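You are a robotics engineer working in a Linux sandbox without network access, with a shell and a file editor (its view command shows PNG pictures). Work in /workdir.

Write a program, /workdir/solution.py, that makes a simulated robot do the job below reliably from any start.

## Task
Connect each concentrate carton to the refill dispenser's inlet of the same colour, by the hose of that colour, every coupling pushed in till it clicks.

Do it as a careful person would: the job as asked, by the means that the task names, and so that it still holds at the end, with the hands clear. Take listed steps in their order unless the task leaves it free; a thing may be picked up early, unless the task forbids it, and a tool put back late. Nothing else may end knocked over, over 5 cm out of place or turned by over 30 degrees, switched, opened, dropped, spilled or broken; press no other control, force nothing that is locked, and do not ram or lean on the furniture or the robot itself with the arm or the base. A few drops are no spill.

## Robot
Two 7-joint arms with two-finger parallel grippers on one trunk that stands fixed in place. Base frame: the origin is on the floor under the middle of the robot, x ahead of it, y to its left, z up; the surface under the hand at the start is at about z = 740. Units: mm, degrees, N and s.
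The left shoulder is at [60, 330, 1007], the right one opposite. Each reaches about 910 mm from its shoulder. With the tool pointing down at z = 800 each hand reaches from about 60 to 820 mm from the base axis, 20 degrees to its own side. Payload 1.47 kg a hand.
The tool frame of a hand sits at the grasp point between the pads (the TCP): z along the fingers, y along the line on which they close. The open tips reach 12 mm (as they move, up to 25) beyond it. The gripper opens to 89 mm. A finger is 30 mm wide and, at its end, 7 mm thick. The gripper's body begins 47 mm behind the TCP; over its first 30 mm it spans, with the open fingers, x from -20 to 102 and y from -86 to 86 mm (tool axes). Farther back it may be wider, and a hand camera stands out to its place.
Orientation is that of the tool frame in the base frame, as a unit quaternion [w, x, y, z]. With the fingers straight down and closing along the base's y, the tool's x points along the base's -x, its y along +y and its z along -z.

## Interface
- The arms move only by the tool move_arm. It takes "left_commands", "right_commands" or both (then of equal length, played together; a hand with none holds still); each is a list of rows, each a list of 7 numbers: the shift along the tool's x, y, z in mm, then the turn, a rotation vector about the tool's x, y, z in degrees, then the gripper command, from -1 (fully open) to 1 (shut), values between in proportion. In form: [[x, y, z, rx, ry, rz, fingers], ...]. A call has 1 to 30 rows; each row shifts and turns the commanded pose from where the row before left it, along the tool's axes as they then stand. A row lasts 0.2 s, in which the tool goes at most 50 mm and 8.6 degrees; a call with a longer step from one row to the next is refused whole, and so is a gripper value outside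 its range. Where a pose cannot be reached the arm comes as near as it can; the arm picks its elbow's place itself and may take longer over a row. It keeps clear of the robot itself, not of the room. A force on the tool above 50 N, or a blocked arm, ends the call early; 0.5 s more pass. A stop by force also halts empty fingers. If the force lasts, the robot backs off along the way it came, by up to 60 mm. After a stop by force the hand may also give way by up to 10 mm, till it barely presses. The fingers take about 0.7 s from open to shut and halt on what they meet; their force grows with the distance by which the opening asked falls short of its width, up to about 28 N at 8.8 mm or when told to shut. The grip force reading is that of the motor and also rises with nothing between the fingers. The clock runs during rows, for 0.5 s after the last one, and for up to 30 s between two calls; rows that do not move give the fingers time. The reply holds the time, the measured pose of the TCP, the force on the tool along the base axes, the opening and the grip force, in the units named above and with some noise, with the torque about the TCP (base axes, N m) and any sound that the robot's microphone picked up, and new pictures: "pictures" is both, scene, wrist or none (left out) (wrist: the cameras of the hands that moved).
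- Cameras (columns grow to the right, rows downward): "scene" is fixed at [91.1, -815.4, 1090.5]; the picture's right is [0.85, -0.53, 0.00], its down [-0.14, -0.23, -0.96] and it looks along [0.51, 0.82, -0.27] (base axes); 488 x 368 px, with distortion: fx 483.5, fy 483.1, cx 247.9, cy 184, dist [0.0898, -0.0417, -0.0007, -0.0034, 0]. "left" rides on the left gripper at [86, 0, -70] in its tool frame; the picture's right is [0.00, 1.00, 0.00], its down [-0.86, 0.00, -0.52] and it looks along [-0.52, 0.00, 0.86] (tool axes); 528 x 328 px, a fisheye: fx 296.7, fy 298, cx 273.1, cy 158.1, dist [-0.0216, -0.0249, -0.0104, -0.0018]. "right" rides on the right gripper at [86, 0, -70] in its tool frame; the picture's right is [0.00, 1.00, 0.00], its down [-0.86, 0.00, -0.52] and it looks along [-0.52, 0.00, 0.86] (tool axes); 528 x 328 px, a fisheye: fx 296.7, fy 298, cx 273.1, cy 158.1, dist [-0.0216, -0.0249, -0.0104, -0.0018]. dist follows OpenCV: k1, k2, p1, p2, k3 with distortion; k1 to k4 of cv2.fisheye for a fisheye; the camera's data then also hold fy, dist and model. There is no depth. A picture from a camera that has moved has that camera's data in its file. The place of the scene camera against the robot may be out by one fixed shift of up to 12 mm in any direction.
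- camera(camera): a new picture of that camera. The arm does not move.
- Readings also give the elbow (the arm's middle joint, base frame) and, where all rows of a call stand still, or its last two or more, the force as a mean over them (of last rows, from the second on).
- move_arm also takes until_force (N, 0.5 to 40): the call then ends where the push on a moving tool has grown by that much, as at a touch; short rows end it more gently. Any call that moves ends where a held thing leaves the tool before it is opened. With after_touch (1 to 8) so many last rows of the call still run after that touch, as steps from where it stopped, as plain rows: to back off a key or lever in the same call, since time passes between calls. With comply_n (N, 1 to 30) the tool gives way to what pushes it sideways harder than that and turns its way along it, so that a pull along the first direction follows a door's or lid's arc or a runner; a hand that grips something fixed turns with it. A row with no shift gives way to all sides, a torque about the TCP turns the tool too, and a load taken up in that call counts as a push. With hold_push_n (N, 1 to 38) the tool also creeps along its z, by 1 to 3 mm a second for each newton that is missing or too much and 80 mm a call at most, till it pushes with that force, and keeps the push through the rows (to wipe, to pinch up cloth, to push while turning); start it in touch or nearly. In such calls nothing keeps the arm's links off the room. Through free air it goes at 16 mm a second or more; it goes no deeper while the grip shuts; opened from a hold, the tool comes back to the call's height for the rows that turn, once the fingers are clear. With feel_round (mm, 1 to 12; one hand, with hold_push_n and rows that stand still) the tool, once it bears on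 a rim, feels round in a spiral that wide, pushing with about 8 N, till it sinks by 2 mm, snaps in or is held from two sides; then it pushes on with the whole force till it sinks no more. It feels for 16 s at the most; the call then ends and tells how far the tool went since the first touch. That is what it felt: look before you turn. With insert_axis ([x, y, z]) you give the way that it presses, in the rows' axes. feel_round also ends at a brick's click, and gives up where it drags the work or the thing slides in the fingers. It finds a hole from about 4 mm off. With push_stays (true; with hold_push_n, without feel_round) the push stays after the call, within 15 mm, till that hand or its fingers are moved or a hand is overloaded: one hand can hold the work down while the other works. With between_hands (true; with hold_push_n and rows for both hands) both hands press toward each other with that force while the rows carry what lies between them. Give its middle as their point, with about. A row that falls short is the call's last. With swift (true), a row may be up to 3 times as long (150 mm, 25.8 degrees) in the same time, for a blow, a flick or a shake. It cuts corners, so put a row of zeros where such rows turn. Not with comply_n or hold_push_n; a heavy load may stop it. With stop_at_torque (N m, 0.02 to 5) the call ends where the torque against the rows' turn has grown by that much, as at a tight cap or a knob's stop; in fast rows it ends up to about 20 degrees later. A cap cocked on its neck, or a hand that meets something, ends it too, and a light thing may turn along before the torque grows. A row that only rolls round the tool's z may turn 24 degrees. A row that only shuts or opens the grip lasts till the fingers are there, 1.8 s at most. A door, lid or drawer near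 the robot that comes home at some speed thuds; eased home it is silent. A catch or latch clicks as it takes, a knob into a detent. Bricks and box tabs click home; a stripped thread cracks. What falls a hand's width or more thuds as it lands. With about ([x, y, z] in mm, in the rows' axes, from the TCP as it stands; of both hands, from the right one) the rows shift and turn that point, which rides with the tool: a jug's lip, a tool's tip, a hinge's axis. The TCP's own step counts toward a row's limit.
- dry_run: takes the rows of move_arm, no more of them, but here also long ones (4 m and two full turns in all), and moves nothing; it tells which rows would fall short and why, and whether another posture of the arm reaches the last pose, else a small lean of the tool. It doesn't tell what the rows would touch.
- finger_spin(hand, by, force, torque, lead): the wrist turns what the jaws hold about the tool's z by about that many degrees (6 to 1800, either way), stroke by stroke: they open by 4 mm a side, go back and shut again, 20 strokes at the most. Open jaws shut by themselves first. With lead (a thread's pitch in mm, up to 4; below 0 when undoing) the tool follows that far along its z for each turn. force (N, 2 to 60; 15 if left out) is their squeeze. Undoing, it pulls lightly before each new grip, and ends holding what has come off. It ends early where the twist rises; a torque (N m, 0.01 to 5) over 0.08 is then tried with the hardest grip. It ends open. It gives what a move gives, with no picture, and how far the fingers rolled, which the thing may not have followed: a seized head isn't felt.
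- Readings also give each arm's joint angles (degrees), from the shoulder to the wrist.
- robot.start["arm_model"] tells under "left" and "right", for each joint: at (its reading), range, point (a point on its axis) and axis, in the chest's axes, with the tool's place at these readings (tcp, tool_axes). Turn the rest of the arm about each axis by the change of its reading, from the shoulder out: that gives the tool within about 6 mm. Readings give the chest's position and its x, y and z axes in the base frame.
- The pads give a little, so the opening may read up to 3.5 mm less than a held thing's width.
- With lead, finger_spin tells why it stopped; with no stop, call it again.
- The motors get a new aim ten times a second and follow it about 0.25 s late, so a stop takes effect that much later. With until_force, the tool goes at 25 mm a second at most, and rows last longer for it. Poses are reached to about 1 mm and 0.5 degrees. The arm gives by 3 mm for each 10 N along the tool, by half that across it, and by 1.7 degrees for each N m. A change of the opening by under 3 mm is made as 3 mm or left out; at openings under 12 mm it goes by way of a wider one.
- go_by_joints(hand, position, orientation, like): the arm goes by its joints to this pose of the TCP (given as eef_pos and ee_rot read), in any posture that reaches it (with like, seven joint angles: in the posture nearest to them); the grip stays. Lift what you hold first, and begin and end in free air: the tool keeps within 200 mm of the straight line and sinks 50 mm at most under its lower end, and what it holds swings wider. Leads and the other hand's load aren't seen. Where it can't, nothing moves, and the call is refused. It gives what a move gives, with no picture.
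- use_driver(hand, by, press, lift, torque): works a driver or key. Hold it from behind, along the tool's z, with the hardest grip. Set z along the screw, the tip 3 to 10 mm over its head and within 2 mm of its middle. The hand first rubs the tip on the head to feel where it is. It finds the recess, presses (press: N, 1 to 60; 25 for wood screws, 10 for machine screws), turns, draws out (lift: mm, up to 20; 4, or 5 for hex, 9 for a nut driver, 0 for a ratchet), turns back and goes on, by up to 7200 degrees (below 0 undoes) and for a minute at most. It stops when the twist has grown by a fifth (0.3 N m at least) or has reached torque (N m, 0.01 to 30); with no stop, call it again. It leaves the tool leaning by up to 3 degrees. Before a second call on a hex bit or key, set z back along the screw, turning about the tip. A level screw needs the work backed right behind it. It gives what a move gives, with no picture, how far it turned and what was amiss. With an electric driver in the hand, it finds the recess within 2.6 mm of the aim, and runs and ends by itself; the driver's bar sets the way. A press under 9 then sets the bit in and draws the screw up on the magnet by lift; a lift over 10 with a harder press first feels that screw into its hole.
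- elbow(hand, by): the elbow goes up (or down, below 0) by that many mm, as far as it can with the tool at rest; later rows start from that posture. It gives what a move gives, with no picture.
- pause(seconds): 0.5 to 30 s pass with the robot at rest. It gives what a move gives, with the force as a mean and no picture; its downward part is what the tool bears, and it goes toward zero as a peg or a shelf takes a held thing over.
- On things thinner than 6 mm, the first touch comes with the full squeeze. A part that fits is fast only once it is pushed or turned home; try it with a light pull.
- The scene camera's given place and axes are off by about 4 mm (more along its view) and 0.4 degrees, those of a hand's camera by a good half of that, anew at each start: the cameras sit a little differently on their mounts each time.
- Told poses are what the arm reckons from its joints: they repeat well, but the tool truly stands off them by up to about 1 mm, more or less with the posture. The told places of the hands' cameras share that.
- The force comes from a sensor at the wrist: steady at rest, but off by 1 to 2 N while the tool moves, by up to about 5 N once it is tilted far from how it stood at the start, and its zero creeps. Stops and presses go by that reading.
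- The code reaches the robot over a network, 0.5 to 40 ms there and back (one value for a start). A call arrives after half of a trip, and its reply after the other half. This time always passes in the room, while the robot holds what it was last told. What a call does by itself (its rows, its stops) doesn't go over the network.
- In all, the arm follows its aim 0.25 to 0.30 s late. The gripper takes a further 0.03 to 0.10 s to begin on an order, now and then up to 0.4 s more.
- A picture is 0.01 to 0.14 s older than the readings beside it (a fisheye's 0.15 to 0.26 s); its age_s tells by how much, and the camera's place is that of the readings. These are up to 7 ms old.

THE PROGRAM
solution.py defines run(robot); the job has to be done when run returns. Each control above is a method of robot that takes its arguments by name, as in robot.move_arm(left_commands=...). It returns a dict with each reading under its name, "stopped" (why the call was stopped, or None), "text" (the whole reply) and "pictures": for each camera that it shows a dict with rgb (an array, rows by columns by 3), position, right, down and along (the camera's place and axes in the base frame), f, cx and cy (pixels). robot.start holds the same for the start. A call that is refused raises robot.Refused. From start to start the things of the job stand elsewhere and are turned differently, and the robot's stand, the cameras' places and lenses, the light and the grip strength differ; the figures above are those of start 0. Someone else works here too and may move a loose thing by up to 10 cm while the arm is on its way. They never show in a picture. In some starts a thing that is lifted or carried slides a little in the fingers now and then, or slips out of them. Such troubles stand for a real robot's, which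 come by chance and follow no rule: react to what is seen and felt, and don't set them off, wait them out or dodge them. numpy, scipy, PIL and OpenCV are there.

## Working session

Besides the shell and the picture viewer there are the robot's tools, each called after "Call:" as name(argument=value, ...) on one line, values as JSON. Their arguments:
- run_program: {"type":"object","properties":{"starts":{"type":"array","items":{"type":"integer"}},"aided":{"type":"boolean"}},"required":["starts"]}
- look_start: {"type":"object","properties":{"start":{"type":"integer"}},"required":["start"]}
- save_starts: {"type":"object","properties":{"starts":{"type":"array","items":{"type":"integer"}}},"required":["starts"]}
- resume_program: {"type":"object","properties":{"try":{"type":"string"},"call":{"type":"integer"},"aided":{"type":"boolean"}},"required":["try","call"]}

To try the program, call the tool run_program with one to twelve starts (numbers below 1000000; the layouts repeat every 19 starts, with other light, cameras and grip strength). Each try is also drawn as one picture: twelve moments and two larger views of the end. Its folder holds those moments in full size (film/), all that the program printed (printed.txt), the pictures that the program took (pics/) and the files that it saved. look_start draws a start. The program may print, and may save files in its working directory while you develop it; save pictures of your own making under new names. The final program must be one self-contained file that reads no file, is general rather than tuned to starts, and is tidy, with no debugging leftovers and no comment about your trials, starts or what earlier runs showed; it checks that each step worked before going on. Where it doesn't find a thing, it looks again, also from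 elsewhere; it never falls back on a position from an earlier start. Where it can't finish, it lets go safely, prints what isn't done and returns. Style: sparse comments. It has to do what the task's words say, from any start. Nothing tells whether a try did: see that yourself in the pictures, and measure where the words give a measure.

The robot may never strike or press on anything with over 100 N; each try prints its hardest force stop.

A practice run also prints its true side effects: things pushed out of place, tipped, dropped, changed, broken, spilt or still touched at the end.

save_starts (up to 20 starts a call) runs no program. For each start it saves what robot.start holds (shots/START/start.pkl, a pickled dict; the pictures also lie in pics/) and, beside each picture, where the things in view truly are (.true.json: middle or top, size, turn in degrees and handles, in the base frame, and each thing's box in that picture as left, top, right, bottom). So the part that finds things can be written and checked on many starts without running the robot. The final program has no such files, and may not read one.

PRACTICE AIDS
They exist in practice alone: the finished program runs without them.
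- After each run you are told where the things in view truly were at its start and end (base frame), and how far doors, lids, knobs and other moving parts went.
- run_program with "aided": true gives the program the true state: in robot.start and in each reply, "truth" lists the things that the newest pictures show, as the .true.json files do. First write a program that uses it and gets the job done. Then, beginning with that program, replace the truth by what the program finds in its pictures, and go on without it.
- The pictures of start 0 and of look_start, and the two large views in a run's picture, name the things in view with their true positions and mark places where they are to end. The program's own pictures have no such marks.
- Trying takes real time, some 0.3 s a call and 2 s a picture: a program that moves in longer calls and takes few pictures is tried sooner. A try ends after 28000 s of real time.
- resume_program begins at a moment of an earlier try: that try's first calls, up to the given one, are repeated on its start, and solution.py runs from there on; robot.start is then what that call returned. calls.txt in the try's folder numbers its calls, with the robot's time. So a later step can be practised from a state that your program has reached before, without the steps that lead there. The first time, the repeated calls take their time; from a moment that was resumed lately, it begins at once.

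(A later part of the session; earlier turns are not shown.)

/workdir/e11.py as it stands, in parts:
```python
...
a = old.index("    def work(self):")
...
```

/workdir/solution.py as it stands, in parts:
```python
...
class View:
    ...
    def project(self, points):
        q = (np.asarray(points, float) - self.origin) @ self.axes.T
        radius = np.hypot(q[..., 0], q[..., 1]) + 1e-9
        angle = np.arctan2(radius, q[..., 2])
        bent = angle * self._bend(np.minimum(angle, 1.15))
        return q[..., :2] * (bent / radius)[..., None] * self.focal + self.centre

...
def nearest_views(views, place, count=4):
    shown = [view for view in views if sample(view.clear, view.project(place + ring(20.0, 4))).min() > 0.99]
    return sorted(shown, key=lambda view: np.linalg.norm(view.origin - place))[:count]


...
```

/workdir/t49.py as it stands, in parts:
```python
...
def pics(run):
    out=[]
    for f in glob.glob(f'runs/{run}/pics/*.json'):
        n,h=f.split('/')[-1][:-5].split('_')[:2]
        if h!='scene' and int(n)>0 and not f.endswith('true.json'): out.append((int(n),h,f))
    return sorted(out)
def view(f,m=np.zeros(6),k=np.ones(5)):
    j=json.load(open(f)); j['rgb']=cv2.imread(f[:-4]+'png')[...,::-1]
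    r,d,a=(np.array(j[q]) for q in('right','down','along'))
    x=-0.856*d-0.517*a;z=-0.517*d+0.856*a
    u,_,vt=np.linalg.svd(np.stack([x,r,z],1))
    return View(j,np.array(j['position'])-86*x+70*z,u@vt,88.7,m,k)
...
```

Call:
run_program(starts=[225,226,227,228,229])

```text
start 225: the program ran to its end; ended at 1739 s after 895 calls; force stops 0; side effects: none; picture: runs/058_start225/film.png
truly, at the start (base frame, mm): purple hose middle [411.0, 56.0, 744.0]; purple hose coupling middle [541.0, 111.0, 749.0], turned -83.0 degrees; purple hose coupling middle [550.0, 32.0, 749.0], turned -83.0 degrees; blue hose middle [395.0, 234.0, 744.0]; blue hose coupling middle [531.0, 270.0, 749.0], turned -92.0 degrees; blue hose coupling middle [529.0, 190.0, 749.0], turned -92.0 degrees; pink hose middle [409.0, -74.0, 744.0]; pink hose coupling middle [540.0, -20.0, 749.0], turned -84.0 degrees; pink hose coupling middle [548.0, -100.0, 749.0], turned -84.0 degrees; green hose middle [451.0, -328.0, 744.0]; green hose coupling middle [584.0, -378.0, 749.0], turned -94.0 degrees; green hose coupling middle [590.0, -298.0, 749.0], turned -94.0 degrees; yellow hose middle [462.0, -185.0, 744.0]; yellow hose coupling middle [597.0, -228.0, 749.0], turned -91.0 degrees; yellow hose coupling middle [599.0, -148.0, 749.0], turned -91.0 degrees; floor cleaner carton middle [732.0, 145.0, 790.0], turned -90.0 degrees
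truly, at the end (base frame, mm): purple hose middle [524.0, 88.0, 763.0]; purple hose coupling middle [639.0, 240.0, 780.0], turned -88.0 degrees; purple hose coupling middle [639.0, -64.0, 780.0], turned -91.0 degrees; blue hose middle [520.0, 2.0, 766.0]; blue hose coupling middle [639.0, 145.0, 780.0], turned -89.0 degrees; blue hose coupling middle [639.0, -144.0, 780.0], turned -92.0 degrees; pink hose middle [507.0, 5.0, 758.0]; pink hose coupling middle [639.0, 56.0, 780.0], turned -90.0 degrees; pink hose coupling middle [639.0, -24.0, 780.0], turned -90.0 degrees; green hose middle [507.0, -184.0, 758.0]; green hose coupling middle [639.0, -265.0, 780.0], turned -90.0 degrees; green hose coupling middle [639.0, -104.0, 780.0], turned -90.0 degrees; yellow hose middle [507.0, -271.0, 760.0]; yellow hose coupling middle [639.0, -355.0, 780.0], turned -90.0 degrees; yellow hose coupling middle [639.0, -185.0, 780.0], turned -90.0 degrees; sweeper wheel middle [640.0, 582.0, 770.0], turned -90.0 degrees
Done: every coupling has clicked in.

start 226: the program ran to its end; ended at 1826 s after 957 calls; force stops 0; side effects: none; picture: runs/058_start226/film.png
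truly, at the start (base frame, mm): purple hose middle [413.0, 197.0, 744.0]; purple hose coupling middle [552.0, 148.0, 749.0], turned -126.0 degrees; purple hose coupling middle [492.0, 85.0, 750.0], turned -126.0 degrees; blue hose middle [429.0, 231.0, 749.0]; blue hose coupling middle [549.0, 296.0, 749.0], turned -79.0 degrees; blue hose coupling middle [568.0, 239.0, 750.0], turned -71.0 degrees; pink hose middle [458.0, 58.0, 744.0]; pink hose coupling middle [592.0, 97.0, 749.0], turned -93.0 degrees; pink hose coupling middle [595.0, 16.0, 749.0], turned -91.0 degrees; green hose middle [437.0, -222.0, 745.0]; green hose coupling middle [505.0, -348.0, 749.0], turned -137.0 degrees; green hose coupling middle [558.0, -290.0, 750.0], turned -137.0 degrees; yellow hose middle [451.0, -228.0, 748.0]; yellow hose coupling middle [586.0, -180.0, 749.0], turned -55.0 degrees; yellow hose coupling middle [530.0, -110.0, 750.0], turned -48.0 degrees
truly, at the end (base frame, mm): purple hose middle [524.0, 141.0, 767.0]; purple hose coupling middle [639.0, 293.0, 780.0], turned -88.0 degrees; purple hose coupling middle [639.0, -15.0, 780.0], turned -91.0 degrees; blue hose middle [527.0, 57.0, 778.0]; blue hose coupling middle [639.0, 200.0, 780.0], turned -151.0 degrees; blue hose coupling middle [639.0, -94.0, 780.0], turned 88.0 degrees; pink hose middle [506.0, 67.0, 758.0]; pink hose coupling middle [639.0, 105.0, 780.0], turned -90.0 degrees; pink hose coupling middle [639.0, 25.0, 780.0], turned -90.0 degrees; green hose middle [507.0, -135.0, 759.0]; green hose coupling middle [639.0, -215.0, 780.0], turned -90.0 degrees; green hose coupling middle [639.0, -55.0, 780.0], turned -89.0 degrees; yellow hose middle [507.0, -219.0, 761.0]; yellow hose coupling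 middle [639.0, -305.0, 780.0], turned -90.0 degrees; yellow hose coupling middle [639.0, -135.0, 780.0], turned -90.0 degrees; sweeper wheel middle [640.0, 632.0, 770.0], turned -90.0 degrees
Done: every coupling has clicked in.

start 227: the program ran to its end; ended at 1565 s after 824 calls; force stops 0; side effects: none; picture: runs/058_start227/film.png
truly, at the start (base frame, mm): purple hose middle [397.0, 100.0, 744.0]; purple hose coupling middle [515.0, 181.0, 749.0], turned -71.0 degrees; purple hose coupling middle [541.0, 88.0, 749.0], turned -78.0 degrees; blue hose middle [389.0, 260.0, 744.0]; blue hose coupling middle [505.0, 340.0, 749.0], turned -72.0 degrees; blue hose coupling middle [530.0, 264.0, 749.0], turned -72.0 degrees; pink hose middle [359.0, -32.0, 745.0]; pink hose coupling middle [497.0, -6.0, 749.0], turned -93.0 degrees; pink hose coupling middle [487.0, -37.0, 749.0], turned -76.0 degrees; green hose middle [387.0, -271.0, 744.0]; green hose coupling middle [511.0, -338.0, 749.0], turned -102.0 degrees; green hose coupling middle [528.0, -260.0, 749.0], turned -102.0 degrees; yellow hose middle [392.0, -123.0, 745.0]; yellow hose coupling middle [534.0, -182.0, 749.0], turned -100.0 degrees; yellow hose coupling middle [519.0, -91.0, 749.0], turned -98.0 degrees; whitener carton middle [683.0, -215.0, 790.0], turned -90.0 degrees
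truly, at the end (base frame, mm): purple hose middle [473.0, 133.0, 758.0]; purple hose coupling middle [587.0, 289.0, 780.0], turned -85.0 degrees; purple hose coupling middle [589.0, -14.0, 780.0], turned -91.0 degrees; blue hose middle [471.0, 51.0, 765.0]; blue hose coupling middle [589.0, 195.0, 780.0], turned -88.0 degrees; blue hose coupling middle [589.0, -94.0, 780.0], turned -91.0 degrees; pink hose middle [478.0, 5.0, 764.0]; pink hose coupling middle [589.0, 105.0, 780.0], turned -90.0 degrees; pink hose coupling middle [589.0, 25.0, 780.0], turned -88.0 degrees; green hose middle [456.0, -133.0, 763.0]; green hose coupling middle [589.0, -215.0, 780.0], turned -91.0 degrees; green hose coupling middle [589.0, -55.0, 780.0], turned -90.0 degrees; yellow hose middle [472.0, -176.0, 761.0]; yellow hose coupling middle [589.0, -305.0, 780.0], turned -91.0 degrees; yellow hose coupling middle [589.0, -134.0, 780.0], turned -91.0 degrees; sweeper wheel middle [590.0, 632.0, 770.0], turned -90.0 degrees
Done: every coupling has clicked in.

start 228: the program ran to its end; ended at 1633 s after 886 calls; force stops 0; side effects: none; picture: runs/058_start228/film.png
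truly, at the start (base frame, mm): purple hose middle [404.0, 88.0, 744.0]; purple hose coupling middle [537.0, 135.0, 749.0], turned -88.0 degrees; purple hose coupling middle [542.0, 55.0, 749.0], turned -87.0 degrees; blue hose middle [334.0, 189.0, 745.0]; blue hose coupling middle [481.0, 180.0, 749.0], turned -110.0 degrees; blue hose coupling middle [424.0, 69.0, 750.0], turned -128.0 degrees; pink hose middle [435.0, -50.0, 744.0]; pink hose coupling middle [574.0, -26.0, 749.0], turned -97.0 degrees; pink hose coupling middle [564.0, -105.0, 749.0], turned -97.0 degrees; green hose middle [387.0, -344.0, 744.0]; green hose coupling middle [526.0, -368.0, 749.0], turned -84.0 degrees; green hose coupling middle [517.0, -289.0, 749.0], turned -84.0 degrees; yellow hose middle [455.0, -221.0, 744.0]; yellow hose coupling middle [594.0, -245.0, 749.0], turned -83.0 degrees; yellow hose coupling middle [585.0, -165.0, 749.0], turned -83.0 degrees; whitener carton middle [733.0, -265.0, 790.0], turned -90.0 degrees
truly, at the end (base frame, mm): purple hose middle [523.0, 85.0, 763.0]; purple hose coupling middle [639.0, 235.0, 780.0], turned -89.0 degrees; purple hose coupling middle [639.0, -64.0, 780.0], turned -90.0 degrees; blue hose middle [520.0, 1.0, 766.0]; blue hose coupling middle [639.0, 144.0, 780.0], turned -88.0 degrees; blue hose coupling middle [639.0, -144.0, 780.0], turned -92.0 degrees; pink hose middle [506.0, 10.0, 757.0]; pink hose coupling middle [639.0, 57.0, 779.0], turned -90.0 degrees; pink hose coupling middle [639.0, -24.0, 779.0], turned -90.0 degrees; green hose middle [507.0, -186.0, 760.0]; green hose coupling middle [639.0, -265.0, 780.0], turned -90.0 degrees; green hose coupling middle [639.0, -104.0, 780.0], turned -90.0 degrees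; yellow hose middle [508.0, -264.0, 759.0]; yellow hose coupling middle [640.0, -355.0, 780.0], turned -90.0 degrees; yellow hose coupling middle [639.0, -184.0, 780.0], turned -90.0 degrees; sweeper wheel middle [640.0, 582.0, 770.0], turned -90.0 degrees
Done: every coupling has clicked in.

start 229: the program ran to its end; ended at 1923 s after 960 calls; force stops 0; side effects: none; picture: runs/058_start229/film.png
truly, at the start (base frame, mm): purple hose middle [363.0, 212.0, 744.0]; purple hose coupling middle [504.0, 219.0, 749.0], turned -103.0 degrees; purple hose coupling middle [485.0, 142.0, 749.0], turned -104.0 degrees; blue hose middle [313.0, 250.0, 746.0]; blue hose coupling middle [392.0, 370.0, 749.0], turned -47.0 degrees; blue hose coupling middle [421.0, 325.0, 750.0], turned -38.0 degrees; pink hose middle [342.0, 3.0, 746.0]; pink hose coupling middle [457.0, 94.0, 749.0], turned -67.0 degrees; pink hose coupling middle [475.0, 18.0, 749.0], turned -63.0 degrees; green hose middle [315.0, -149.0, 744.0]; green hose coupling middle [389.0, -257.0, 749.0], turned -123.0 degrees; green hose coupling middle [454.0, -208.0, 749.0], turned -126.0 degrees; yellow hose middle [306.0, -102.0, 748.0]; yellow hose coupling middle [435.0, -82.0, 750.0], turned -66.0 degrees; yellow hose coupling middle [436.0, -52.0, 750.0], turned -82.0 degrees; whitener carton middle [632.0, -165.0, 790.0], turned -90.0 degrees
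truly, at the end (base frame, mm): purple hose middle [427.0, 173.0, 764.0]; purple hose coupling middle [538.0, 342.0, 780.0], turned -87.0 degrees; purple hose coupling middle [539.0, 35.0, 780.0], turned -91.0 degrees; blue hose middle [426.0, 119.0, 767.0]; blue hose coupling middle [539.0, 246.0, 780.0], turned -90.0 degrees; blue hose coupling middle [539.0, -45.0, 780.0], turned -90.0 degrees; pink hose middle [406.0, 111.0, 757.0]; pink hose coupling middle [539.0, 155.0, 780.0], turned -90.0 degrees; pink hose coupling middle [539.0, 74.0, 779.0], turned -90.0 degrees; green hose middle [407.0, -87.0, 758.0]; green hose coupling middle [539.0, -165.0, 780.0], turned -90.0 degrees; green hose coupling middle [539.0, -6.0, 780.0], turned -89.0 degrees; yellow hose middle [411.0, -192.0, 760.0]; yellow hose coupling middle [539.0, -299.0, 780.0], turned -91.0 degrees; yellow hose coupling middle [539.0, -86.0, 780.0], turned -89.0 degrees; bleach carton middle [633.0, 345.0, 790.0], turned -89.0 degrees
Done: every coupling has clicked in.
```

```bash
cd /workdir && python3 - <<'E'
from t49 import *
ims=[]
for run,pts in (('058_start226',[(639,200,780),(639,-55,780)]),('058_start229',[(539,-299,780),(539,155,780)])):
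    P=pics(run);V=[view(f) for n,h,f in P[-8:]]
    for p in pts:
        p=np.array(p,float);v=nearest_views(V,p)[0];u=v.project(p).round().astype(int)
        im=cv2.getRectSubPix(np.uint8(255*(v.rgb/255)**.7),(240,140),(float(u[0]),float(u[1]-10)))
        im=cv2.resize(im[...,::-1],None,fx=3,fy=3,interpolation=cv2.INTER_CUBIC);cv2.putText(im,run[4:],(5,25),0,0.8,(0,255,255),2);ims.append(im)
cv2.imwrite('v/a.png',np.vstack([np.hstack(ims[:2]),np.hstack(ims[2:])]))
E
md5sum solution.py runs/058_start229/solution.py runs/057_start220/solution.py; grep -n "open(\|truth\|pickle\|note(" solution.py | wc -l
```

```text
27da850c9c86533860a89c6338bd33ae  solution.py
27da850c9c86533860a89c6338bd33ae  runs/058_start229/solution.py
27da850c9c86533860a89c6338bd33ae  runs/057_start220/solution.py
0
```

View /workdir/v/a.png

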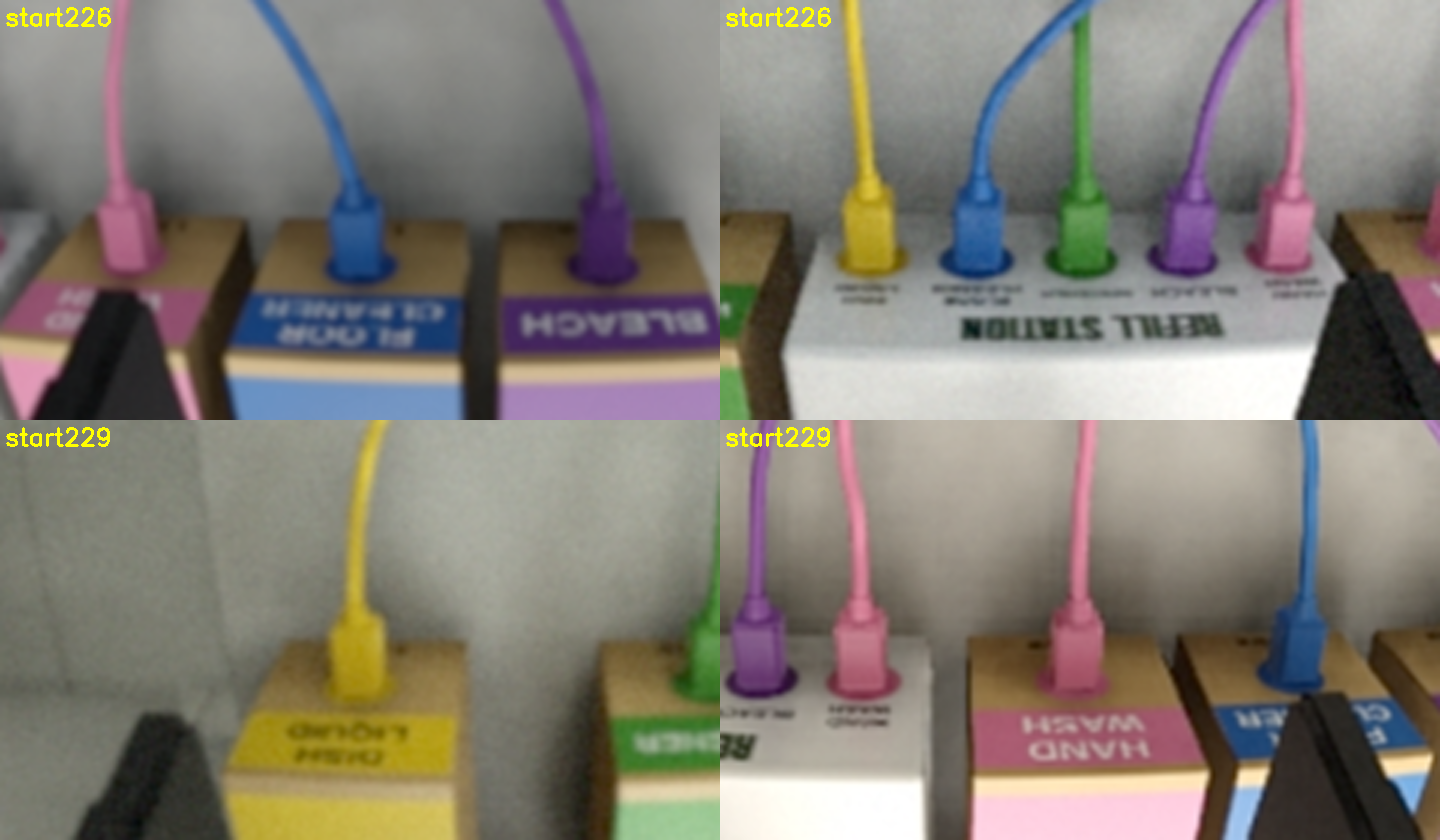

